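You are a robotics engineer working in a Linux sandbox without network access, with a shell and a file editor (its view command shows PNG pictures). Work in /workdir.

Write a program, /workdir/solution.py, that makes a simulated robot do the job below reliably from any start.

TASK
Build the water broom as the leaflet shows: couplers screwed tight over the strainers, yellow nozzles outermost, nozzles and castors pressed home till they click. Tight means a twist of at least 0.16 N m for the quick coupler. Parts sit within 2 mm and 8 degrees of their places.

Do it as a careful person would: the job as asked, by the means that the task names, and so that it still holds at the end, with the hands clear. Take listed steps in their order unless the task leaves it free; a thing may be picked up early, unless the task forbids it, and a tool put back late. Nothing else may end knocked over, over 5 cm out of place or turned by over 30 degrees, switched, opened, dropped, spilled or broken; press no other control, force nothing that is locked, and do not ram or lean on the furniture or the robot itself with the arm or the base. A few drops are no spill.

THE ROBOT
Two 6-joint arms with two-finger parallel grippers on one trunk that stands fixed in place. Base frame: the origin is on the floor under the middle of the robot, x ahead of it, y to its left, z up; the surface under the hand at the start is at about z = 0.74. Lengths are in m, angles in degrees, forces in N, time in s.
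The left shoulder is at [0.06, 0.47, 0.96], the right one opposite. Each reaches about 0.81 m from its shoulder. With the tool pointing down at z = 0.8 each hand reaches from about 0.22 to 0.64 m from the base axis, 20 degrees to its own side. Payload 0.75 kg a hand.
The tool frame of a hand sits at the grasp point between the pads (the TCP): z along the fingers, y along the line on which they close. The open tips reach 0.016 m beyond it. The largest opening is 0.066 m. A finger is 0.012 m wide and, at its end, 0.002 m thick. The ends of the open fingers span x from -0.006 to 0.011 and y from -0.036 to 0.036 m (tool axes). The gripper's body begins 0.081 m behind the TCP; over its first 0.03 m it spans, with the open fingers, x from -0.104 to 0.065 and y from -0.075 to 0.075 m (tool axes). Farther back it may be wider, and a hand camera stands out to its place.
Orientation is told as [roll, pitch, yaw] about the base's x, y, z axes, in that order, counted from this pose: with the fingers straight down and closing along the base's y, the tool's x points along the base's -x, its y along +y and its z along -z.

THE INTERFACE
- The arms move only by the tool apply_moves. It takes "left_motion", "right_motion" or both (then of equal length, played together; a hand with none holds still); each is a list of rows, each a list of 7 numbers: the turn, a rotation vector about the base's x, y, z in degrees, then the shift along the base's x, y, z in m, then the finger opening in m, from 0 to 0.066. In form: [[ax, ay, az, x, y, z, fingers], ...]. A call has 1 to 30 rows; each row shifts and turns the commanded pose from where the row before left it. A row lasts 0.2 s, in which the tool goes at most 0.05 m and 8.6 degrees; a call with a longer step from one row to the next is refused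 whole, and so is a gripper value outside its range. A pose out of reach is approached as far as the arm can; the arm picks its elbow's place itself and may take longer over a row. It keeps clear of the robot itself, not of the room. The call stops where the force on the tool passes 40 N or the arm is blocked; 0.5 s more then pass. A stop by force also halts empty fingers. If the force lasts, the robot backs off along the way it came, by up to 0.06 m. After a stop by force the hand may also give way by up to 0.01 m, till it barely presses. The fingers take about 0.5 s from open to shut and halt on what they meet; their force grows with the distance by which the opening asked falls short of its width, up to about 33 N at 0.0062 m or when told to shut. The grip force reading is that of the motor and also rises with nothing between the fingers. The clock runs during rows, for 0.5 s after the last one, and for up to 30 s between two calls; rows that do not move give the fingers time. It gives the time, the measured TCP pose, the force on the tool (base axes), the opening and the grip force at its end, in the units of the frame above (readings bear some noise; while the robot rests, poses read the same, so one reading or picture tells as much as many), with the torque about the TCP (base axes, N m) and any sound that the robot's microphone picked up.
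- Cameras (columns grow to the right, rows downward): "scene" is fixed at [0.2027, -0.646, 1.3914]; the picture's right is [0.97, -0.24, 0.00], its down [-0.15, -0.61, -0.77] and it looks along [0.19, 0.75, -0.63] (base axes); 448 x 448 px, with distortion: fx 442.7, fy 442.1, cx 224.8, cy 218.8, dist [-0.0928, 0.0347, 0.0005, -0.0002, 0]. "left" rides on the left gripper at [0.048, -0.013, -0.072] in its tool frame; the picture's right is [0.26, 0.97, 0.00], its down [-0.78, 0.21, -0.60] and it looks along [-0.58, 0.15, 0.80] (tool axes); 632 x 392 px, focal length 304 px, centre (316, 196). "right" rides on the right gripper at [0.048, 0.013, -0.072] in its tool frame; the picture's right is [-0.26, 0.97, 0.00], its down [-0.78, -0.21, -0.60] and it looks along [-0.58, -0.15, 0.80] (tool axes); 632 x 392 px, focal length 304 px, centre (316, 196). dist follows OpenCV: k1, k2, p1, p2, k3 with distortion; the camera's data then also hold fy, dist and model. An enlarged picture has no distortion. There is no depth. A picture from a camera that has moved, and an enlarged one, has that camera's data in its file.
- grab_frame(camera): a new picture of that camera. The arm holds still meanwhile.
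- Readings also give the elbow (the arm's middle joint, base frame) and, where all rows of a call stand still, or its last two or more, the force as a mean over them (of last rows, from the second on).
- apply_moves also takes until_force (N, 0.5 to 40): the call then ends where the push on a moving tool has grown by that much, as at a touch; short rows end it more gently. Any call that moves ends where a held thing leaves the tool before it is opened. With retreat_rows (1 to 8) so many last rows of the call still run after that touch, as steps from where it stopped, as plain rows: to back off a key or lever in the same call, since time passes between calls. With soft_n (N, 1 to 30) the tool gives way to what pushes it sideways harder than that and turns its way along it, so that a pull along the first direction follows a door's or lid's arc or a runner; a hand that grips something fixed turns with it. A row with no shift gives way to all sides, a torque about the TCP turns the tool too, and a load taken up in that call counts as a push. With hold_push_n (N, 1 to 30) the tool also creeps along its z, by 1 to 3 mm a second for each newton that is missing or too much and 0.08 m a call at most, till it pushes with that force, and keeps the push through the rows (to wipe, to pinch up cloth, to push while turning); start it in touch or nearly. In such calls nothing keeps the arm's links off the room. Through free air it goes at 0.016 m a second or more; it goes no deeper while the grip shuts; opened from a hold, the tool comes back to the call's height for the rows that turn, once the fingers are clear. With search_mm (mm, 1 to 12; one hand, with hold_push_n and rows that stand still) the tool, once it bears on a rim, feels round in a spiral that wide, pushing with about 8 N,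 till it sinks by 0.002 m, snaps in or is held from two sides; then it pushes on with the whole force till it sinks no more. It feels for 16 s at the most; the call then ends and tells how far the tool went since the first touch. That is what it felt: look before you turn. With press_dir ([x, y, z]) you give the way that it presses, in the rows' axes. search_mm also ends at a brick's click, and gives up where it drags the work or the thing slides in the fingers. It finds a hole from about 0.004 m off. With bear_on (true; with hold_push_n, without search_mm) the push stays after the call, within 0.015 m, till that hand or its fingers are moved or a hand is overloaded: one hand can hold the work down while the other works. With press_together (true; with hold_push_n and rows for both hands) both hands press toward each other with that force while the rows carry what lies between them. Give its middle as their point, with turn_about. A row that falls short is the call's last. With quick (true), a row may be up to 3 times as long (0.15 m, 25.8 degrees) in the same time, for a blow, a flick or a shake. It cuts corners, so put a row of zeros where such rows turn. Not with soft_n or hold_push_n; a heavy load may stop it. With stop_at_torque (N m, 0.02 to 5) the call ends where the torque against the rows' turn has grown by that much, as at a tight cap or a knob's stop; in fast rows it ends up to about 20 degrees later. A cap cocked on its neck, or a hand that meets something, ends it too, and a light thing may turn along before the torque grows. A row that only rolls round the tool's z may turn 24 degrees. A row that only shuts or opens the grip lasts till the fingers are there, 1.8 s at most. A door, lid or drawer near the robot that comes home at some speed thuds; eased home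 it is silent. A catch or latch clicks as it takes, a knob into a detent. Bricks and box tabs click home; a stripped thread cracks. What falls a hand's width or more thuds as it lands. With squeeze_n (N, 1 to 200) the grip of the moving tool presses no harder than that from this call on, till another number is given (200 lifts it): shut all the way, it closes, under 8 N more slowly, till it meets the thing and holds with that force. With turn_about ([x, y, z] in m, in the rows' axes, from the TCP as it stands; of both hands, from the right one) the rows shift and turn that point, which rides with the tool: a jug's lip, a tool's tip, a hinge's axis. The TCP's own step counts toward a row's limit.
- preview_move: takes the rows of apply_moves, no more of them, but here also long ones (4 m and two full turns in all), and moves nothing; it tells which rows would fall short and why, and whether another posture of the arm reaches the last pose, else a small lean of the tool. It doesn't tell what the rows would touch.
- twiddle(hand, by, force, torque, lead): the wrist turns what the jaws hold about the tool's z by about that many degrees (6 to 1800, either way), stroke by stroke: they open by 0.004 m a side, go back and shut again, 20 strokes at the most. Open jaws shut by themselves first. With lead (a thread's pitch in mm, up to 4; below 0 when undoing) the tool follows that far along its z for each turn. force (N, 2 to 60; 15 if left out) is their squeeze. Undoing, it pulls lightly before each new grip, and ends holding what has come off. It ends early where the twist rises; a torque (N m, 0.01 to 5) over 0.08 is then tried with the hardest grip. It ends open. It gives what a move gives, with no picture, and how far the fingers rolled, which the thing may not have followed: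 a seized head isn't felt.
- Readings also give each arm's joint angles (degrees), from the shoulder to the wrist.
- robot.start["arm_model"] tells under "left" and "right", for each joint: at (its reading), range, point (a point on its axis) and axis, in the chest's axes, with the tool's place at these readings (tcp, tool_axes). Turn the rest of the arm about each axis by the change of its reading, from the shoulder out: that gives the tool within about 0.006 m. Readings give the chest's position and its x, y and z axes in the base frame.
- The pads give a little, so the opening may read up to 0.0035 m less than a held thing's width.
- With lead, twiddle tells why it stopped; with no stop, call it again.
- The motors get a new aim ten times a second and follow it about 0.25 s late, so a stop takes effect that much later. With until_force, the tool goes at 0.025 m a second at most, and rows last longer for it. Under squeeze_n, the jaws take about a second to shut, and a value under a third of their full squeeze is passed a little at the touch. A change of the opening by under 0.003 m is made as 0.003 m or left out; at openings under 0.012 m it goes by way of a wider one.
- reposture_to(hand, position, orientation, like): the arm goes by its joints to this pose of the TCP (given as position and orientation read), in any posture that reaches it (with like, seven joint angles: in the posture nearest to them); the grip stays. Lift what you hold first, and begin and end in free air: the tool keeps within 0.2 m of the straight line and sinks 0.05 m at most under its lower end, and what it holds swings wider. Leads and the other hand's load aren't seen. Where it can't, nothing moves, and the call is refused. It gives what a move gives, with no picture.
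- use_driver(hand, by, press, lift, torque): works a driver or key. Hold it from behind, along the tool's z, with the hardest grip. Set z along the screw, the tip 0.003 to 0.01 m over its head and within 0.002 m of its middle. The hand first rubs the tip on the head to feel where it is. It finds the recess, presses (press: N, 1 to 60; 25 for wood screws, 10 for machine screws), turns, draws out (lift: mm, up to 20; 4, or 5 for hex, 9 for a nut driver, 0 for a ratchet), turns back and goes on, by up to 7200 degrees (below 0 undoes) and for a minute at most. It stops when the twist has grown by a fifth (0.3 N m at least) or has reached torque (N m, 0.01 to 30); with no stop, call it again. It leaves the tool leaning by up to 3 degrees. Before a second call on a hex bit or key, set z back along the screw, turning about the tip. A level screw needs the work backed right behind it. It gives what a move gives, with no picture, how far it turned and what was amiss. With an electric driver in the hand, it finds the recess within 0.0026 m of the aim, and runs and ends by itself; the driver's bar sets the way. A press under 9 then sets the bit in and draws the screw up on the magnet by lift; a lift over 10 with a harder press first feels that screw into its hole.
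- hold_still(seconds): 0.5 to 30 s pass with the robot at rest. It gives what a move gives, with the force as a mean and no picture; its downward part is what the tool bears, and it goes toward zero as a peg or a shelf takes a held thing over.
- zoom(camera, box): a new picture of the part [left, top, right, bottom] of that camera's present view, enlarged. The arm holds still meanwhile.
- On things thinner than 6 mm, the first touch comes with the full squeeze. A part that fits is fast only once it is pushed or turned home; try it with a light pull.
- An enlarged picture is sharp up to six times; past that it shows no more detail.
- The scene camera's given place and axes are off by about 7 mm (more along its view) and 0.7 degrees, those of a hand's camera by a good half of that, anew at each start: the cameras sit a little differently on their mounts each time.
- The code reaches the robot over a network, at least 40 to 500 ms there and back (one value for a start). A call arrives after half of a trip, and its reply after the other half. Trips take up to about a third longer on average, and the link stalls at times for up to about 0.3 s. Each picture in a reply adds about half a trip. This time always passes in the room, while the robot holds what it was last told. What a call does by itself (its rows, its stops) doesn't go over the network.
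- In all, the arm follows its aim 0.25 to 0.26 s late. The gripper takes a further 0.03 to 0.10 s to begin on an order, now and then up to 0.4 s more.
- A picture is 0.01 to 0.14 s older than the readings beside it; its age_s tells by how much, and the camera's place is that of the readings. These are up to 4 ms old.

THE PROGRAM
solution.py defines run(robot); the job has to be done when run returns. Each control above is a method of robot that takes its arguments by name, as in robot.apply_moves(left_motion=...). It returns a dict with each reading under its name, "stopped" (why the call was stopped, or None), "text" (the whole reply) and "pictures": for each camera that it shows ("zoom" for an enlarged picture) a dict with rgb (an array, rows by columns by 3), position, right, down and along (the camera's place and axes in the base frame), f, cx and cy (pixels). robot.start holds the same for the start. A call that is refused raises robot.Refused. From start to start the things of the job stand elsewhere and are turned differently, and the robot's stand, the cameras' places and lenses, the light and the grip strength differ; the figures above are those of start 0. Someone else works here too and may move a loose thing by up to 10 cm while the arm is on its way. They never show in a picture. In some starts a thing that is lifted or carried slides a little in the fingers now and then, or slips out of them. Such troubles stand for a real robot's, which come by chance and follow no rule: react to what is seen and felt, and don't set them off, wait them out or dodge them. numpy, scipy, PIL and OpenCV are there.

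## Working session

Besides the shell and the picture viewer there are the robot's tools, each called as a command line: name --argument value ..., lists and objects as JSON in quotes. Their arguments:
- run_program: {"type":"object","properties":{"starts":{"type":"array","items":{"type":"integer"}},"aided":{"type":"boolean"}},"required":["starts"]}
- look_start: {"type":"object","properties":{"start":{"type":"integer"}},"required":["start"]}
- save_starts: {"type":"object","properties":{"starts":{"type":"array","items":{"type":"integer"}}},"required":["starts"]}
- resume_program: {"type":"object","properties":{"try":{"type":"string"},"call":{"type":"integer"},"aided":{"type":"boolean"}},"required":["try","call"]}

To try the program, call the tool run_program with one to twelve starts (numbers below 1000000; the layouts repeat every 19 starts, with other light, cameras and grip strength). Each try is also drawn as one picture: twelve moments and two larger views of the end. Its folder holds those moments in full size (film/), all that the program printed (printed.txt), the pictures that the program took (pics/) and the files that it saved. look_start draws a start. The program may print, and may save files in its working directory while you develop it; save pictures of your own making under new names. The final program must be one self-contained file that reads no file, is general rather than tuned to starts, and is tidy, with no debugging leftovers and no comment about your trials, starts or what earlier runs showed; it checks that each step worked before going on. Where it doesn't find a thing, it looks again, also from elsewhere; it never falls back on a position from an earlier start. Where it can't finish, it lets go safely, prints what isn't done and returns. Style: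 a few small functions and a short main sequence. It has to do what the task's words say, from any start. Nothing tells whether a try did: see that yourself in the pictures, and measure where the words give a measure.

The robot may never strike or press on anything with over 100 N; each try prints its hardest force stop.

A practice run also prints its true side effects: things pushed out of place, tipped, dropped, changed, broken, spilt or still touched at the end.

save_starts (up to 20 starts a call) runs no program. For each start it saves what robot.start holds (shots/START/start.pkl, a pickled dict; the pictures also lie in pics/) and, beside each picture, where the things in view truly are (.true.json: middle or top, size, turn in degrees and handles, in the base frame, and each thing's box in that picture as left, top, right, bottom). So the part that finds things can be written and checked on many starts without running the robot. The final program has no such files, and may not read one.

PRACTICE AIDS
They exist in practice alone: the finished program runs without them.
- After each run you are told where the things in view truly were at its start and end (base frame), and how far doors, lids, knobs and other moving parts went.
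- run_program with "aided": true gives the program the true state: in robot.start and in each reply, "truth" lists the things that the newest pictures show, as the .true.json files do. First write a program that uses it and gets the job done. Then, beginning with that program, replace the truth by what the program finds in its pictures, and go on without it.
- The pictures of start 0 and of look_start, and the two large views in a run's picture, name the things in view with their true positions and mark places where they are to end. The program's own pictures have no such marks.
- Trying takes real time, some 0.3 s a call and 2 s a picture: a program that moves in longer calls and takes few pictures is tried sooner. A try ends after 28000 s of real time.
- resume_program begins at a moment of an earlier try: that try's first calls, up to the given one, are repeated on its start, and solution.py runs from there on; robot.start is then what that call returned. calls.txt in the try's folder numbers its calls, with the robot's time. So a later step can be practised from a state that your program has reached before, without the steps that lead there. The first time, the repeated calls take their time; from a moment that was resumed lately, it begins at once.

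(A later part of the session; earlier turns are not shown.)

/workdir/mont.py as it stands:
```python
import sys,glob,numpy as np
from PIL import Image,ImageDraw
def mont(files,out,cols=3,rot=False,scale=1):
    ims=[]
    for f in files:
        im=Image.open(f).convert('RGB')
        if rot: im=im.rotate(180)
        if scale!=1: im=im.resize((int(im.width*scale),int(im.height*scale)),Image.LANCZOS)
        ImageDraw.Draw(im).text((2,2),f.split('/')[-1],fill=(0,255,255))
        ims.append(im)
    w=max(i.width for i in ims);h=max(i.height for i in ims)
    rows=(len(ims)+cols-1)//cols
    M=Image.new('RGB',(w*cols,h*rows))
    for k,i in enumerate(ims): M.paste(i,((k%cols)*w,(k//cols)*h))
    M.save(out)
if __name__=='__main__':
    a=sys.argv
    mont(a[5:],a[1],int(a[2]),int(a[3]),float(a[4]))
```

View /workdir/v/a.png

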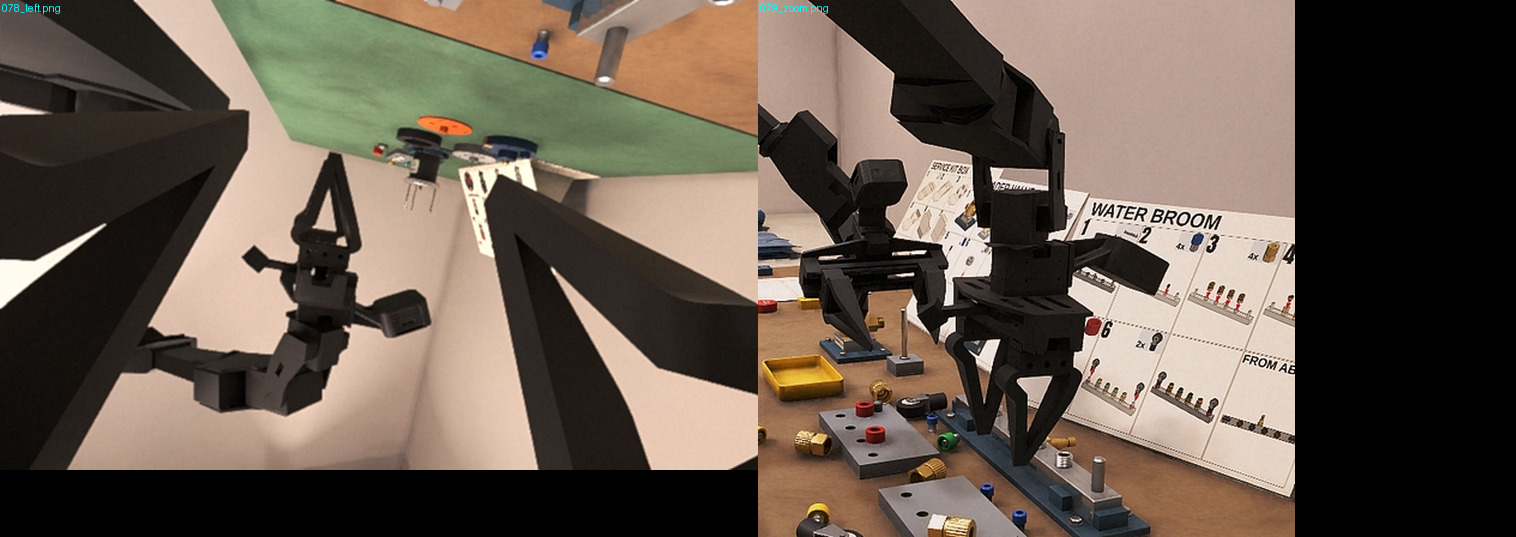

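```bash
cd /workdir; cat > lib1.py <<'E'
import numpy as np, pickle
from scipy.spatial.transform import Rotation as Rot
R0=np.diag([-1.,1,-1])
def ori2R(o): return Rot.from_euler('xyz',o,degrees=True).as_matrix()@R0
def R2ori(R): return Rot.from_matrix(R@R0.T).as_euler('xyz',degrees=True)
def rv2R(v): return Rot.from_rotvec(v).as_matrix()
def R2rv(R): return Rot.from_matrix(R).as_rotvec()
J6=[0,1,3,4,5,6]
class Kin:
    def __init__(s,start,h):
        m=start['arm_model'][h]; c=np.array([0,0,0.96])
        s.q0=np.radians(m['at'])[J6]; s.pt=np.array(m['point'])[J6]+c
        s.ax=np.array(m['axis'])[J6]; s.ax/=np.linalg.norm(s.ax,axis=1)[:,None]
        s.p=np.array(m['tcp'])+c; s.R=Rot.from_matrix(np.array(m['tool_axes']).T).as_matrix()
        s.lim=np.radians(m['range'])[J6]
    def fk(s,q,jac=False):
        R=np.eye(3);t=np.zeros(3);A=[];P=[]
        for i in range(6):
            A.append(R@s.ax[i]);P.append(R@s.pt[i]+t)
            Ri=rv2R(s.ax[i]*(q[i]-s.q0[i])); t=t+R@(s.pt[i]-Ri@s.pt[i]); R=R@Ri
        p=R@s.p+t; Rt=R@s.R
        if not jac: return p,Rt
        A=np.array(A);P=np.array(P)
        return p,Rt,np.vstack([np.cross(A,p-P).T,A.T])
    def ik(s,p,R,q):
        q=np.array(q,float)
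        for i in range(60):
            p1,R1,J=s.fk(q,True); e=np.r_[p-p1,R2rv(R@R1.T)]
            if np.abs(e).max()<1e-7: break
            d=J.T@np.linalg.solve(J@J.T+1e-6*np.eye(6),e); q+=d*min(1,0.3/np.abs(d).max())
        return q
class Rec:
    def __init__(s,robot):
        s.r=robot; s.start=robot.start; s.Refused=robot.Refused; s.log=[('start',{},robot.start)]
    def __getattr__(s,n):
        f=getattr(s.r,n)
        def g(**k):
            r=f(**k); s.log.append((n,k,r)); return r
        return g
    def save(s): pickle.dump(s.log,open('log.pkl','wb'))
class Bot:
    def __init__(s,robot):
        s.r=robot; s.last=robot.start; s.w={'left':0.066,'right':0.066}
        s.cmd={h:s.pose(h) for h in s.w}; s.kin={h:Kin(robot.start,h) for h in s.w}
    def pose(s,h): return np.array(s.last[h+'_position']),ori2R(s.last[h+'_orientation'])
    def q(s,h): return s.kin[h].ik(*s.pose(h),np.radians(s.last[h+'_joint angles'])[J6])
    def go(s,h,p,R,w=None,step=0.03,still=0,n=1,**k):
        if w is not None: s.w[h]=w
        p0,Ra=s.cmd[h]
        rv=np.degrees(R2rv(R@Ra.T)); d=np.array(p)-p0
        n=int(max(n,np.ceil(np.linalg.norm(d)/step),np.ceil(np.linalg.norm(rv)/8)))
        rows=[[*(rv/n),*(d/n),s.w[h]]]*n+[[0,0,0,0,0,0,s.w[h]]]*still
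        rows=[[float(x) for x in r] for r in rows]
        for i in range(0,len(rows),30): s.last=s.r.apply_moves(**{h+'_motion':rows[i:i+30]},**k)
        s.cmd[h]=(np.array(p),R)
        return s.last
def project(pic,P):
    d=np.atleast_2d(P)-pic['position']; z=d@pic['along']
    return np.c_[pic['cx']+pic['f']*(d@pic['right'])/z,pic['cy']+pic['f']*(d@pic['down'])/z]
def look(robot,h,P,half):
    pic=robot.grab_frame(camera=h)['pictures'][h]
    out=[]
    for p in np.atleast_2d(P):
        u,v=project(pic,p)[0]; w=half*pic['f']/np.linalg.norm(p-pic['position']); hh=w*392/632
        u=np.clip(u,w,632-w); v=np.clip(v,hh,392-hh)
        out.append(robot.zoom(camera=h,box=[int(u-w),int(v-hh),int(u+w),int(v+hh)]))
    return out
E
cat lib1.py > solution.py; cat >> solution.py <<'E'
def run(robot):
    robot=Rec(robot); b=Bot(robot)
    try:
        b.go('left',[0.3,0.42,1.0],ori2R([0,0,0]))
        h='right'; K=b.kin[h]
        for p,o in [([0.5,-0.05,0.9],[0,0,0]),([0.35,-0.25,0.88],[0,-20,20])]:
            b.go(h,p,ori2R(o))
            qc=K.ik(*b.cmd[h],b.q(h))
            for j in range(6):
                for dq in [0.5,1,1.5,2,2.2,2.4,2.6,2.1,1.6,1.1,0.6,0.1,-0.1,-0.3,-0.5,-1,0]:
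                    q=qc.copy(); q[j]+=np.radians(dq)*(1 if j<3 else 2)
                    b.go(h,*K.fk(q),still=3)
        # overview pictures
        for p,o in [([0.55,-0.04,0.95],[0,25,0]),([0.50,-0.04,0.90],[0,0,0]),([0.56,-0.12,0.85],[0,25,0]),([0.45,-0.1,0.82],[0,-10,0]),([0.55,-0.22,0.86],[0,0,70])]:
            b.go(h,p,ori2R(o))
            look(robot,h,[[0.56,-0.14,0.78],[0.56,-0.03,0.78]],0.07)
    finally: robot.save()
E
```

```text
(no output)
```

run_program --starts '[4]'

```text
start 4: the program ran to its end; ended at 305 s after 227 calls; force stops 0; side effects: none; picture: runs/006_start4/film.png
truly, at the start (base frame, m): jet strainer middle [0.301, -0.059, 0.75], turned 33.0 degrees; jet strainer middle [0.501, 0.019, 0.75], turned -61.0 degrees; jet strainer middle [0.475, 0.235, 0.75], turned 33.0 degrees; jet strainer middle [0.492, -0.268, 0.75], turned -134.0 degrees; height spacer middle [0.497, 0.097, 0.747], turned 172.0 degrees; height spacer middle [0.337, -0.187, 0.747], turned -93.0 degrees; quick coupler middle [0.339, -0.237, 0.753], turned -176.0 degrees; quick coupler middle [0.351, 0.213, 0.753], turned -10.0 degrees; quick coupler middle [0.3, -0.15, 0.753], turned -68.0 degrees; quick coupler middle [0.486, 0.148, 0.753], turned 171.0 degrees; yellow nozzle middle [0.351, 0.114, 0.75], turned 21.0 degrees; green nozzle middle [0.345, 0.067, 0.75], turned -62.0 degrees; green nozzle middle [0.349, 0.016, 0.75], turned 127.0 degrees; yellow nozzle middle [0.565, -0.226, 0.75], turned -162.0 degrees; swivel castor middle [0.436, -0.003, 0.752], turned -57.0 degrees; swivel castor middle [0.391, -0.137, 0.769], turned 68.0 degrees
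truly, at the end (base frame, m): jet strainer middle [0.301, -0.059, 0.75], turned 33.0 degrees; jet strainer middle [0.501, 0.019, 0.75], turned -61.0 degrees; jet strainer middle [0.475, 0.235, 0.75], turned 33.0 degrees; jet strainer middle [0.492, -0.268, 0.75], turned -134.0 degrees; height spacer middle [0.497, 0.097, 0.747], turned 172.0 degrees; height spacer middle [0.337, -0.187, 0.747], turned -93.0 degrees; quick coupler middle [0.339, -0.237, 0.753], turned -176.0 degrees; quick coupler middle [0.351, 0.213, 0.753], turned -10.0 degrees; quick coupler middle [0.3, -0.15, 0.753], turned -68.0 degrees; quick coupler middle [0.486, 0.148, 0.753], turned 171.0 degrees; yellow nozzle middle [0.351, 0.114, 0.75], turned 21.0 degrees; green nozzle middle [0.345, 0.067, 0.75], turned -62.0 degrees; green nozzle middle [0.349, 0.016, 0.75], turned 127.0 degrees; yellow nozzle middle [0.565, -0.226, 0.75], turned -162.0 degrees; swivel castor middle [0.436, -0.003, 0.752], turned -57.0 degrees; swivel castor middle [0.391, -0.137, 0.769], turned 68.0 degrees
```

```bash
cd /workdir; cat > an1.py <<'E'
from lib1 import *
np.set_printoptions(linewidth=200,suppress=True,precision=2)
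L=pickle.load(open('runs/006_start4/log.pkl','rb'))
st=L[0][2]; h='right'; K=Kin(st,h)
p,R=np.array(st[h+'_position']),ori2R(st[h+'_orientation'])
print(K.fk(K.q0)[0]-p)
for n,k,r in L[1:106]:
    if h+'_motion' not in k: continue
    for row in k[h+'_motion']:
        p=p+row[3:6]; R=rv2R(np.radians(row[:3]))@R
    qr=np.radians(r[h+'_joint angles'])[J6]
    pm,Rm=np.array(r[h+'_position']),ori2R(r[h+'_orientation'])
    q=K.ik(pm,Rm,qr); qc=K.ik(p,R,qr); J=K.fk(q,True)[2]
    tau=J.T@np.r_[r[h+'_force'],r[h+'_torque']]
    if 'qc0' not in dir(): qc0=qc; print(np.degrees(q-qr))
    j=np.argmax(abs(qc-qc0))
    print(j,'%.2f'%np.degrees(qc-qc0)[j],np.degrees(q-qc0),tau)
print(r['text'])
E
python3 an1.py
```

```text
[0. 0. 0.]
[ 0.02  0.03 -0.06 -0.06 -0.    0.06]
0 0.00 [-0.53 -1.08 -0.06 -0.09  1.78 -0.56] [ 0.14 -0.28 -0.06  0.05  0.15 -0.03]
0 0.50 [  0.02 -12.94  26.47  -0.12 -11.91  -0.5 ] [-0.01 -1.02 -2.09  0.01 -1.81 -0.03]
0 1.00 [  0.47 -13.06  26.65  -0.12 -11.97  -0.55] [-0.02 -0.85 -1.87 -0.05 -1.66 -0.02]
0 1.50 [  1.06 -13.42  27.21  -0.12 -12.3   -0.46] [-0.18 -0.38 -1.38 -0.06 -1.35 -0.08]
0 2.00 [  1.63 -13.36  27.21  -0.12 -12.36  -0.48] [ 0.48 -0.23 -1.61  0.15 -1.71 -0.02]
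0 2.20 [  1.84 -13.39  27.17  -0.12 -12.15  -0.27] [-0.02  0.35 -0.49 -0.07 -0.78 -0.08]
0 2.40 [  2.06 -13.52  27.34  -0.11 -12.33  -0.16] [-0.1   0.24 -0.49 -0.01 -0.72  0.04]
0 2.60 [  2.33 -13.44  26.97  -0.11 -11.91  -0.19] [-0.05  1.36  1.26 -0.04  0.6  -0.04]
0 2.10 [  2.33 -13.53  26.97  -0.11 -11.96  -0.09] [ 0.3   0.69  0.77  0.14  0.45 -0.  ]
0 1.60 [  1.73 -13.51  26.97  -0.17 -12.33  -0.08] [ 0.32 -0.79 -1.74  0.1  -1.54 -0.02]
0 1.10 [  1.17 -13.55  27.22  -0.12 -11.91  -0.25] [ 0.21  1.17  1.04  0.07  0.48 -0.02]
0 0.60 [  0.68 -13.45  26.99  -0.12 -11.77  -0.14] [-0.14  1.33  0.95 -0.04  0.28  0.01]
0 0.10 [  0.12 -13.55  27.15  -0.11 -12.25  -0.19] [ 0.42 -0.17 -1.3   0.14 -1.4   0.03]
0 -0.10 [  0.05 -13.55  27.1   -0.11 -12.21  -0.17] [ 0.12 -0.04 -0.74  0.04 -0.86  0.05]
0 -0.30 [ -0.28 -13.59  26.88  -0.1  -12.1   -0.19] [ 0.08 -0.82 -1.24  0.03 -0.91  0.04]
0 -0.50 [ -0.45 -13.62  26.93  -0.1  -12.11  -0.26] [ 0.01  0.2  -0.13  0.01 -0.27  0.05]
0 -1.00 [ -0.91 -13.6   26.88  -0.18 -11.86  -0.22] [ 0.13  1.25  1.2   0.05  0.61 -0.01]
2 -0.06 [ -0.38 -13.68  27.18  -0.1  -12.3   -0.19] [ 0.4   0.41  0.04  0.13 -0.23 -0.02]
1 0.53 [ -0.34 -13.74  26.97  -0.18 -11.82  -0.15] [-0.07  0.88  1.47  0.01  1.17 -0.03]
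1 1.03 [ -0.35 -13.6   26.76  -0.17 -12.18  -0.26] [-0.46 -1.05 -0.83 -0.16 -0.31 -0.07]
1 1.53 [ -0.31 -13.44  27.06  -0.18 -12.21  -0.22] [-0.18 -0.65 -0.35 -0.11  0.01 -0.02]
1 2.03 [ -0.32 -12.94  27.43  -0.05 -12.52  -0.24] [ 0.13 -0.57 -0.66  0.05 -0.4  -0.01]
1 2.23 [ -0.31 -12.94  28.01  -0.06 -12.95  -0.24] [-0.02 -0.48 -0.52 -0.06 -0.29 -0.03]
1 2.43 [ -0.29 -12.51  27.84  -0.29 -12.3   -0.23] [-0.46  0.98  1.82 -0.19  1.48 -0.07]
1 2.63 [ -0.29 -12.55  28.03  -0.15 -12.58  -0.23] [0.24 0.13 0.81 0.06 0.82 0.01]
1 2.13 [ -0.26 -12.21  27.48  -0.22 -12.16  -0.21] [-0.04  0.54  1.34 -0.03  1.2  -0.02]
1 1.63 [ -0.29 -12.17  27.35  -0.15 -12.29  -0.23] [-0.12  0.26 -0.23 -0.07 -0.4   0.  ]
1 1.13 [ -0.3  -12.31  27.06  -0.15 -11.86  -0.24] [ 0.06  0.97  0.91 -0.02  0.46 -0.02]
1 0.63 [ -0.28 -12.27  26.26  -0.07 -11.3   -0.21] [0.29 0.98 0.71 0.09 0.22 0.01]
1 0.13 [ -0.27 -13.18  27.    -0.25 -12.33  -0.18] [-0.03  0.32 -0.8   0.01 -1.14 -0.04]
1 -0.07 [ -0.29 -13.19  26.83  -0.26 -11.88  -0.2 ] [-0.43  1.63  1.02 -0.09  0.17  0.01]
1 -0.27 [ -0.28 -13.21  26.46  -0.11 -11.77  -0.19] [-0.44  0.19 -0.7  -0.19 -0.91 -0.04]
1 -0.47 [ -0.27 -13.27  26.49  -0.11 -11.59  -0.19] [-0.32  0.69  0.35 -0.14 -0.04  0.  ]
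1 -0.97 [ -0.26 -14.06  26.64  -0.22 -12.09  -0.17] [-0.04 -0.73 -1.6   0.02 -1.4  -0.  ]
2 -0.06 [ -0.29 -14.05  27.18  -0.23 -12.36  -0.2 ] [ 0.15  0.29 -0.18  0.05 -0.41  0.  ]
2 0.44 [ -0.26 -13.98  27.11  -0.02 -12.28  -0.17] [ 0.54 -0.62 -0.91  0.2  -0.68 -0.  ]
2 0.94 [ -0.26 -13.95  27.03  -0.17 -11.95  -0.17] [-0.13 -0.23 -0.63 -0.   -0.59  0.02]
2 1.44 [ -0.25 -13.93  27.19  -0.06 -11.14  -0.18] [0.36 0.71 1.74 0.14 1.57 0.03]
2 1.94 [ -0.27 -13.89  27.34  -0.2  -11.34  -0.19] [ 0.05 -0.6  -0.7   0.   -0.41 -0.01]
2 2.14 [ -0.25 -13.82  28.28  -0.21 -11.92  -0.18] [-0.26 -0.61 -0.95 -0.07 -0.69 -0.04]
2 2.34 [ -0.26 -13.73  27.91  -0.08 -11.21  -0.2 ] [ 0.08  0.83  0.84  0.01  0.48 -0.03]
2 2.54 [ -0.24 -13.62  28.08  -0.07 -11.63  -0.18] [ 0.08 -0.75 -1.1   0.05 -0.78 -0.01]
2 2.04 [ -0.25 -13.78  27.94  -0.15 -11.26  -0.19] [0.04 0.83 1.54 0.03 1.23 0.01]
2 1.54 [ -0.25 -13.77  27.77  -0.21 -11.45  -0.18] [ 0.1   0.39  0.87  0.01  0.77 -0.04]
2 1.04 [ -0.28 -13.71  27.45  -0.11 -12.12  -0.19] [ 0.13 -0.79 -1.39  0.03 -1.1  -0.04]
2 0.54 [ -0.23 -13.66  27.11  -0.18 -11.75  -0.15] [-0.14 -0.29 -0.17 -0.05  0.01  0.03]
2 0.04 [ -0.24 -13.77  27.17  -0.18 -11.98  -0.16] [ 0.01  0.09  0.2  -0.02  0.2   0.02]
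2 -0.16 [ -0.25 -13.75  27.06  -0.18 -11.9   -0.17] [0.42 0.72 0.43 0.11 0.07 0.02]
2 -0.36 [ -0.24 -13.72  26.98  -0.17 -12.14  -0.15] [-0.01 -0.02 -0.46 -0.01 -0.5   0.01]
2 -0.56 [ -0.25 -13.82  27.35  -0.17 -12.54  -0.16] [-0.41  0.27 -0.17 -0.18 -0.37  0.  ]
2 -1.06 [ -0.26 -13.92  27.31  -0.08 -12.89  -0.16] [-0.29 -0.95 -1.84 -0.11 -1.55  0.01]
2 -0.06 [ -0.25 -14.01  27.44  -0.1  -12.37  -0.16] [ 0.26  0.53 -0.21  0.09 -0.55  0.03]
3 1.00 [ -0.26 -13.98  27.37   0.75 -12.44  -0.38] [ 0.05 -0.59 -1.55 -0.   -1.41 -0.03]
3 2.00 [ -0.25 -14.04  27.24   1.59 -11.94  -0.46] [-0.17  0.98  1.47 -0.09  1.07  0.03]
3 3.00 [ -0.25 -14.06  27.4    2.51 -12.4   -0.67] [ 0.22  0.31  0.05  0.07 -0.16  0.06]
3 4.00 [ -0.26 -14.02  27.28   3.7  -12.05  -0.85] [0.28 0.54 0.47 0.08 0.19 0.08]
3 4.40 [ -0.25 -14.    27.19   3.7  -11.99  -0.84] [ 0.25  0.07 -0.2   0.06 -0.28  0.03]
3 4.80 [ -0.26 -14.05  27.16   4.71 -12.28  -1.02] [-0.51 -0.38 -1.24 -0.17 -1.19  0.03]
3 5.20 [ -0.25 -14.13  27.3    4.71 -12.34  -1.02] [ 0.44  0.55  0.4   0.14  0.09 -0.01]
3 4.20 [ -0.25 -14.19  27.34   4.06 -11.99  -1.02] [-0.27  0.67  1.24 -0.1   1.01 -0.02]
3 3.20 [ -0.21 -14.17  27.23   3.02 -12.59  -1.02] [-0.38 -0.95 -1.4  -0.09 -1.01  0.  ]
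3 2.20 [ -0.25 -14.02  27.05   2.09 -12.1   -0.65] [-0.25  0.02  0.45 -0.08  0.5  -0.01]
3 1.20 [ -0.23 -14.08  27.13   1.02 -11.96  -0.64] [-0.28  0.13  0.7  -0.07  0.71 -0.01]
3 0.20 [ -0.25 -14.16  27.07   0.12 -12.06  -0.46] [ 0.04  1.05  1.08  0.06  0.58 -0.05]
3 -0.20 [ -0.23 -14.13  26.91   0.12 -11.92  -0.44] [ 0.29  0.8   1.36  0.15  1.07 -0.01]
3 -0.60 [ -0.25 -14.07  26.6   -0.38 -11.62  -0.36] [-0.15  0.15  0.55 -0.03  0.58 -0.06]
3 -1.00 [ -0.25 -14.01  26.45  -0.94 -11.54  -0.16] [-0.5   0.59  0.66 -0.14  0.38 -0.06]
3 -2.00 [ -0.26 -14.08  26.58  -2.07 -11.63   0.05] [-0.18  0.03  0.06 -0.02  0.05 -0.03]
2 -0.06 [ -0.23 -14.11  26.84  -0.16 -12.03  -0.04] [-0.46 -0.03 -0.71 -0.17 -0.82  0.04]
4 1.03 [ -0.24 -14.    27.78  -0.12 -11.73  -0.07] [-0.33 -0.85 -1.54 -0.03 -1.27 -0.01]
4 2.03 [ -0.22 -14.05  27.62  -0.29 -10.53  -0.07] [-0.45 -0.37 -0.71 -0.18 -0.59 -0.02]
4 3.03 [ -0.21 -14.15  27.33  -0.1   -8.94  -0.1 ] [-0.43  0.88  1.32 -0.21  0.96  0.  ]
4 4.03 [ -0.23 -14.22  27.91  -0.12  -8.46  -0.06] [-0.2   1.15  1.22 -0.04  0.68 -0.01]
4 4.43 [ -0.23 -14.2   27.81  -0.12  -8.24  -0.07] [-0.02  0.99  0.73 -0.03  0.21  0.  ]
4 4.83 [ -0.21 -14.06  27.52  -0.21  -7.59  -0.07] [ 0.15  0.52  0.04  0.01 -0.31 -0.05]
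4 5.23 [ -0.22 -14.13  27.34  -0.22  -6.92  -0.11] [-0.1   0.57  1.   -0.04  0.76 -0.01]
4 4.23 [ -0.22 -14.14  27.24  -0.12  -7.87  -0.05] [-0.    0.15  0.24 -0.05  0.21 -0.01]
4 3.23 [ -0.21 -14.24  27.2   -0.1   -9.    -0.08] [ 0.44  0.1  -0.17  0.15 -0.25  0.01]
4 2.23 [ -0.21 -14.14  26.96  -0.01  -9.5   -0.06] [-0.25  0.62  1.27 -0.11  1.1   0.01]
4 1.23 [ -0.23 -14.24  27.6    0.09 -11.38  -0.06] [-0.24 -0.49 -1.27 -0.12 -1.14  0.01]
4 0.23 [ -0.23 -14.15  27.15  -0.24 -11.66  -0.04] [-0.12  0.29  0.59 -0.04  0.51 -0.04]
4 -0.17 [ -0.25 -14.2   27.14  -0.23 -12.31  -0.16] [-0.24 -0.81 -0.82 -0.1  -0.42 -0.  ]
4 -0.57 [ -0.22 -14.19  26.79  -0.29 -12.46  -0.02] [-0.42  0.17  0.26 -0.14  0.23 -0.  ]
4 -0.97 [ -0.23 -14.12  26.72  -0.21 -12.82  -0.13] [-0.32 -0.34 -0.41 -0.09 -0.26  0.02]
4 -1.97 [ -0.22 -14.18  26.91  -0.26 -13.72  -0.02] [ 0.19  0.5   0.54  0.03  0.33 -0.01]
2 -0.06 [ -0.21 -14.2   27.17  -0.09 -12.19  -0.02] [-0.07  0.61  0.66  0.    0.38 -0.  ]
5 1.00 [ -0.22 -14.17  27.59  -0.15 -12.43   0.58] [-0.07  0.2   0.1  -0.04 -0.02 -0.05]
5 2.00 [ -0.23 -14.14  27.5   -0.14 -12.37   1.26] [ 0.01  0.54  0.3  -0.04  0.   -0.05]
5 3.00 [ -0.23 -14.11  27.41  -0.12 -12.3    2.46] [-0.21  0.43  0.36 -0.08  0.14 -0.04]
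5 4.00 [ -0.21 -14.17  27.6   -0.18 -12.5    3.38] [-0.27 -0.45 -1.43 -0.1  -1.35 -0.06]
5 4.40 [ -0.21 -14.2   27.63  -0.16 -12.5    4.18] [-0.01  0.91  0.24  0.01 -0.29 -0.05]
5 4.80 [ -0.2  -14.17  27.56  -0.16 -12.46   4.19] [ 0.01  0.15 -0.11  0.03 -0.22 -0.03]
5 5.20 [ -0.21 -14.19  27.7   -0.16 -12.57   4.38] [ 0.66 -0.96 -1.7   0.19 -1.35 -0.07]
5 4.20 [ -0.21 -14.2   27.68  -0.16 -12.55   4.28] [-0.18  0.58  0.46 -0.04  0.19  0.05]
5 3.20 [ -0.23 -14.3   27.83  -0.11 -12.68   3.56] [ 0.08 -0.19 -0.08  0.05  0.01  0.04]
5 2.20 [ -0.23 -14.3   27.8   -0.12 -12.65   2.37] [-0.17 -0.28 -0.03 -0.03  0.11  0.04]
5 1.20 [ -0.23 -14.28  27.73  -0.14 -12.61   1.56] [-0.48  0.77  0.5  -0.14  0.08  0.03]
5 0.20 [ -0.22 -14.25  27.65  -0.15 -12.55   0.48] [-0.05 -0.08 -0.44  0.03 -0.45  0.05]
5 -0.20 [ -0.22 -14.34  27.74  -0.16 -12.56  -0.23] [-0.51 -0.03 -0.22 -0.14 -0.21  0.05]
5 -0.60 [ -0.22 -14.28  26.94  -0.17 -11.68  -0.23] [-0.11  0.84  1.5   0.01  1.21  0.05]
5 -1.00 [ -0.22 -14.44  27.54  -0.16 -12.54  -0.83] [-0.19  0.29 -0.18 -0.05 -0.38  0.02]
5 -2.00 [ -0.23 -14.44  27.55  -0.18 -12.41  -1.93] [-0.37 -0.05 -0.36 -0.09 -0.38  0.04]
2 -0.06 [ -0.23 -14.31  27.31  -0.24 -12.08  -0.64] [-0.12  0.71  0.85 -0.03  0.53 -0.09]
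2 114.95 [ -3.62 -68.59 118.51 -11.17 -67.91 -15.26] [-0.11  0.13 -0.82 -0.01 -0.49  0.07]
time: 150.8
left_position: [0.2989, 0.4216, 1.0069]
left_orientation: [-0.8, 0.0, 0.1]
left_force: [-0.4, 0.9, 0.2]
left_torque: [0.02, 0.0, 0.0]
left_width: 0.066
left_finger_force: 0.0
left_joint angles: [10.9, -20.9, 0.0, 121.5, 0.8, 79.4, 10.8]
left_elbow: [0.009, 0.48, 1.2612]
right_position: [0.3347, -0.2675, 0.8909]
right_orientation: [0.4, -19.5, 19.8]
right_force: [2.5, 1.7, -1.0]
right_torque: [0.0, 0.0, -0.07]
right_width: 0.066
right_finger_force: 0.1
right_joint angles: [40.1, -3.6, 0.0, 131.4, -11.1, 34.3, 28.4]
right_elbow: [0.0912, -0.4439, 1.2631]
right joints allow a turn about the tool's z of: [140.0, -200.0]
chest position: [-0.0, 0.0, 0.9601]
chest axes: [[1.0, 0.0, 0.0], [0.0, 1.0, 0.0], [0.0, 0.0, 1.0]]
```

```bash
cd /workdir; python3 -c "
import pickle
for s in range(19):
    d=pickle.load(open(f'shots/{s}/start.pkl','rb'))
    print(s,d['arm_model']['left']['point'][1],d['arm_model']['right']['point'][1],end=' | ')
"; python3 mont.py v/a.png 3 1 1 runs/006_start4/pics/2*.png
```

```text
0 [0.06, 0.47, 0.0] [0.06, -0.47, 0.0] | 1 [0.06, 0.47, 0.0] [0.06, -0.47, 0.0] | 2 [0.06, 0.47, 0.0] [0.06, -0.47, 0.0] | 3 [0.06, 0.47, 0.0] [0.06, -0.47, 0.0] | 4 [0.06, 0.47, 0.0] [0.06, -0.47, 0.0] | 5 [0.06, 0.47, 0.0] [0.06, -0.47, 0.0] | 6 [0.06, 0.47, 0.0] [0.06, -0.47, 0.0] | 7 [0.06, 0.47, 0.0] [0.06, -0.47, 0.0] | 8 [0.06, 0.47, 0.0] [0.06, -0.47, 0.0] | 9 [0.06, 0.47, 0.0] [0.06, -0.47, 0.0] | 10 [0.06, 0.47, 0.0] [0.06, -0.47, 0.0] | 11 [0.06, 0.47, 0.0] [0.06, -0.47, 0.0] | 12 [0.06, 0.47, 0.0] [0.06, -0.47, 0.0] | 13 [0.06, 0.47, 0.0] [0.06, -0.47, 0.0] | 14 [0.06, 0.47, 0.0] [0.06, -0.47, 0.0] | 15 [0.06, 0.47, 0.0] [0.06, -0.47, 0.0] | 16 [0.06, 0.47, 0.0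] [0.06, -0.47, 0.0] | 17 [0.06, 0.47, 0.0] [0.06, -0.47, 0.0] | 18 [0.06, 0.47, 0.0] [0.06, -0.47, 0.0] | 
```

View /workdir/v/a.png

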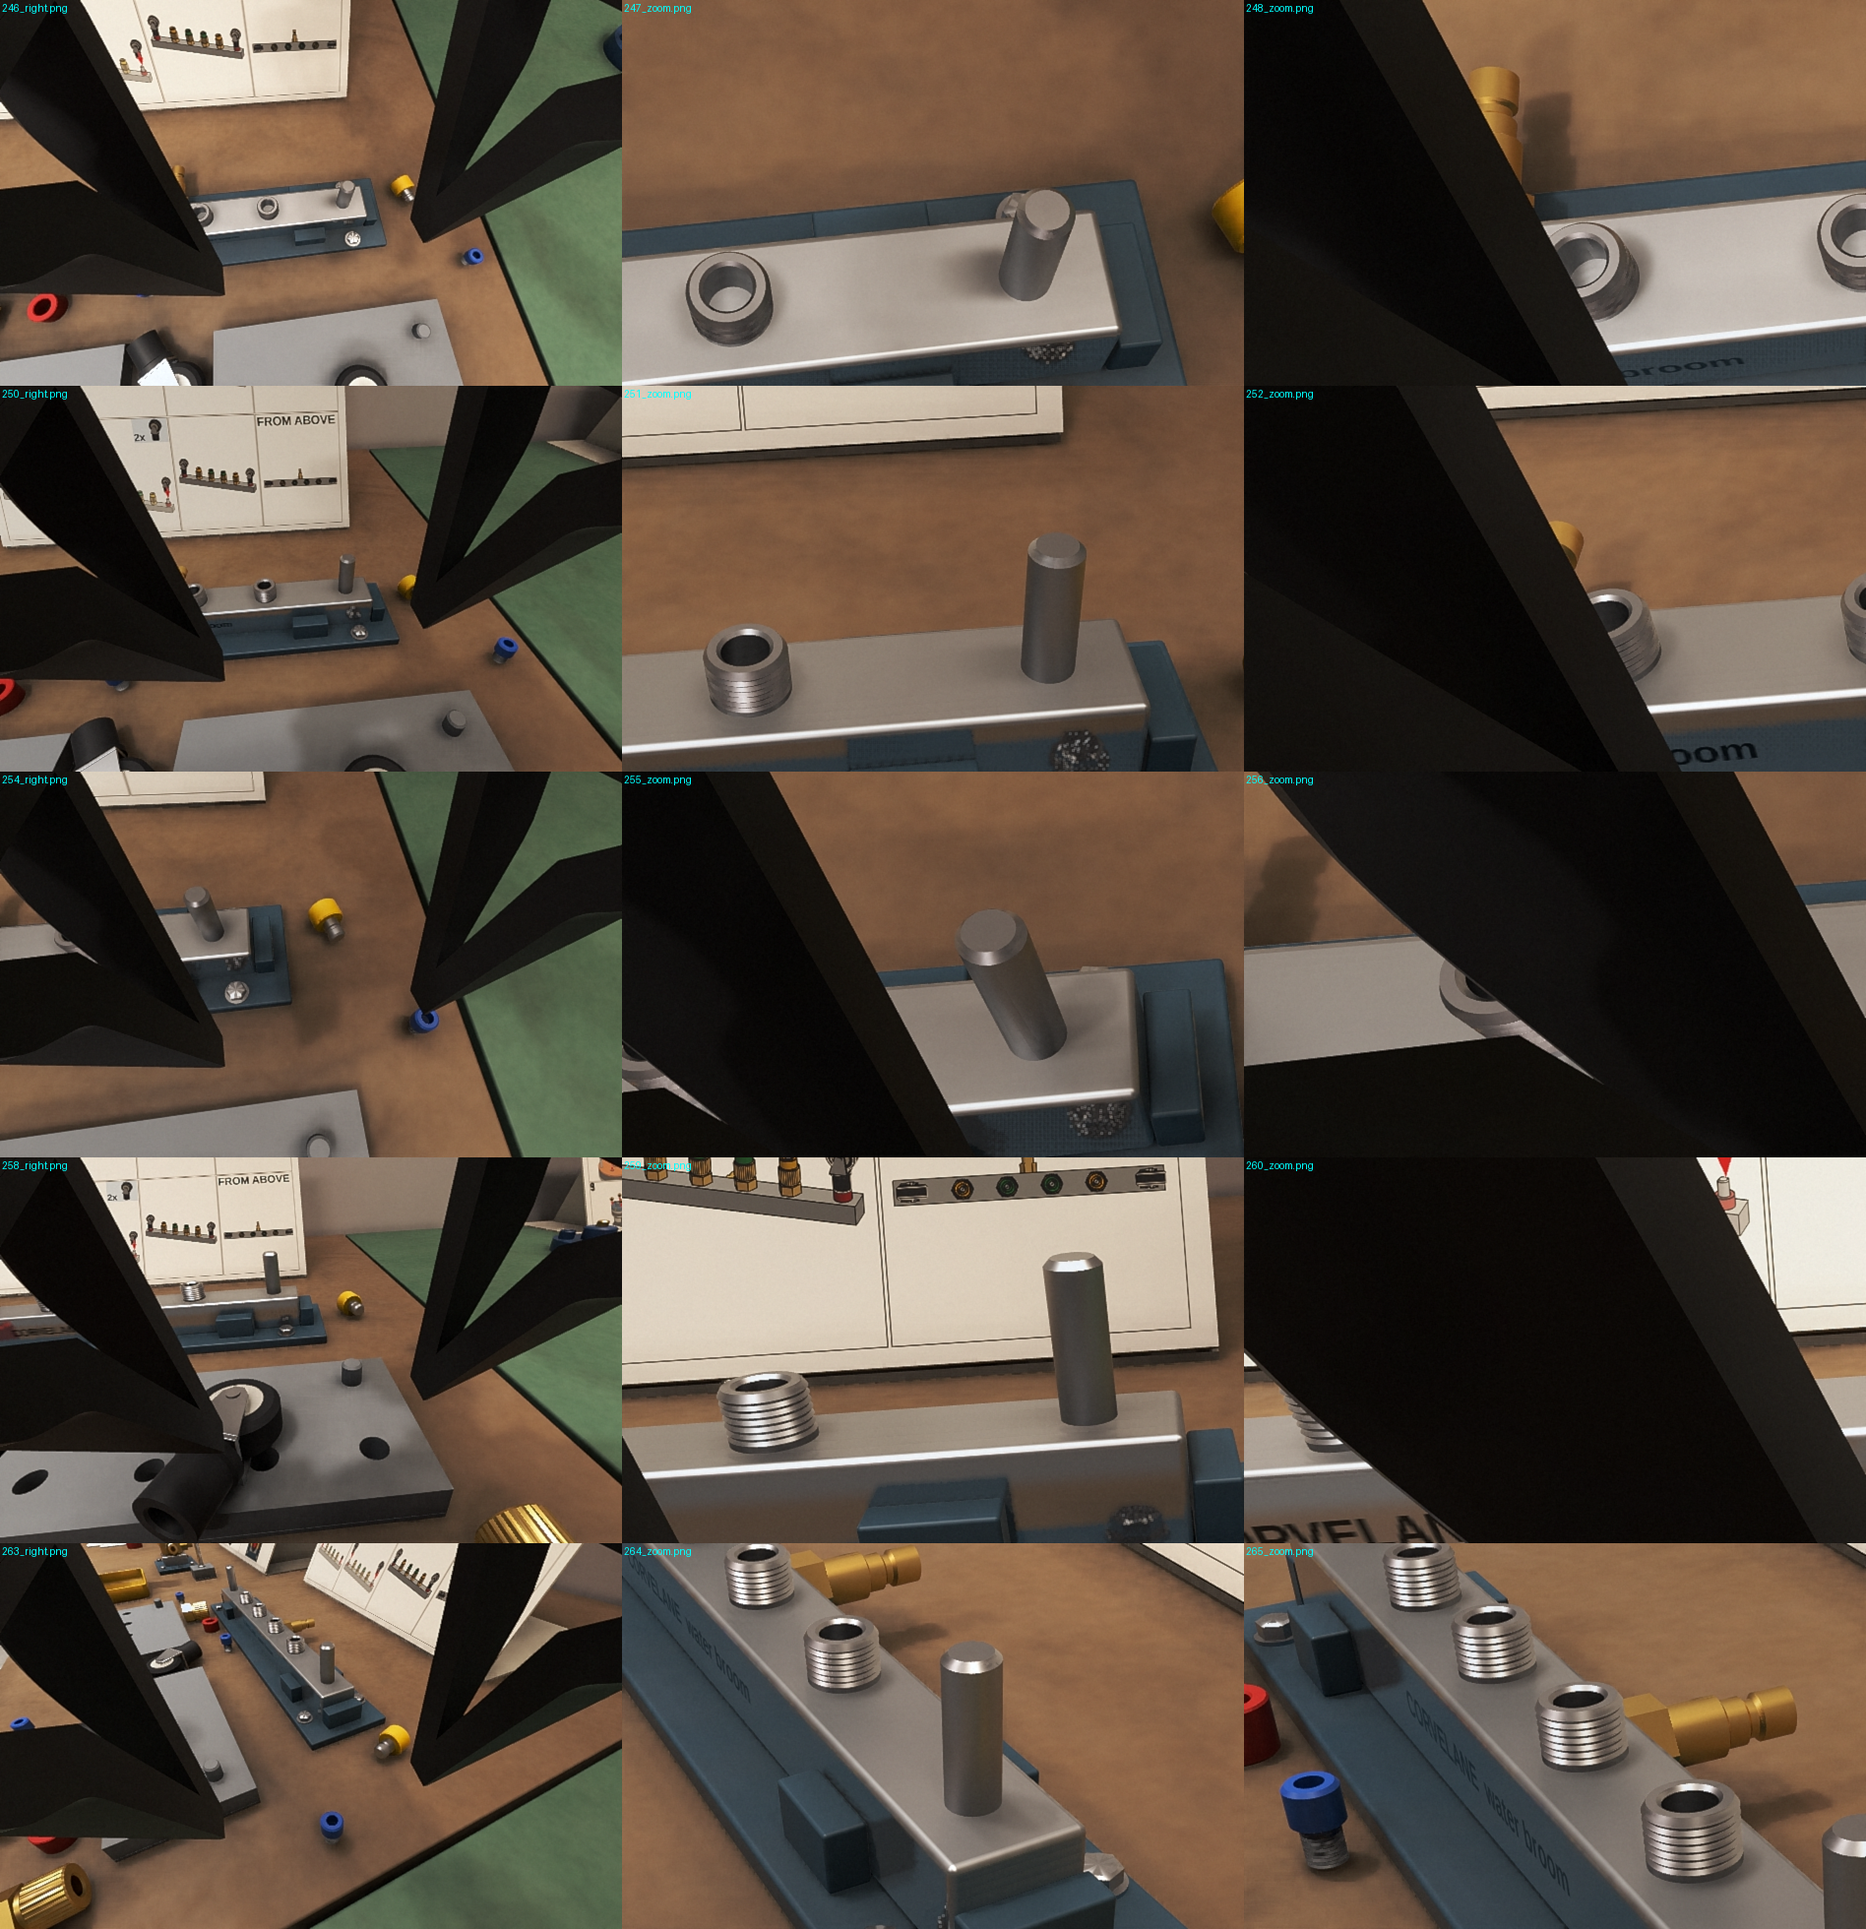

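```bash
cd /workdir; cat > top.py <<'E'
import pickle,numpy as np,cv2
from PIL import Image
def proj(pic,P):
    d=P-pic['position']; z=d@pic['along']; x=d@pic['right']/z; y=d@pic['down']/z
    if 'dist' in pic:
        k1,k2,p1,p2,k3=pic['dist']; r2=x*x+y*y; s=1+k1*r2+k2*r2*r2+k3*r2**3
        x,y=x*s+2*p1*x*y+p2*(r2+2*x*x),y*s+p1*(r2+2*y*y)+2*p2*x*y
    return pic['cx']+pic['f']*x,pic['cy']+pic.get('fy',pic['f'])*y
ims=[]
for s in range(19):
    pic=pickle.load(open(f'shots/{s}/start.pkl','rb'))['pictures']['scene']
    X,Y=np.meshgrid(np.arange(0.75,0.2,-0.002),np.arange(0.5,-0.4,-0.002),indexing='ij')
    u,v=proj(pic,np.dstack([X,Y,X*0+0.765]))
    im=cv2.remap(pic['rgb'],u.astype('f'),v.astype('f'),cv2.INTER_LINEAR)
    for x in (0.5,0.6): im[int((0.75-x)/0.002),::4]=(0,255,255)
    im[::4,250]=(0,255,255)
    for sy in (1,-1):
        for r in (0.595,0.70): cv2.circle(im,(int((0.5-sy*0.47)/0.002),int((0.75-0.06)/0.002)),int(r/0.002),(255,0,255),1)
    cv2.putText(im,str(s),(5,20),0,0.7,(255,255,0),2)
    ims.append(im)
ims.append(ims[0]*0)
Image.fromarray(np.vstack([np.hstack(ims[i*4:i*4+4]) for i in range(5)])).save('v/a.png')
E
python3 top.py
```

```text
(no output)
```

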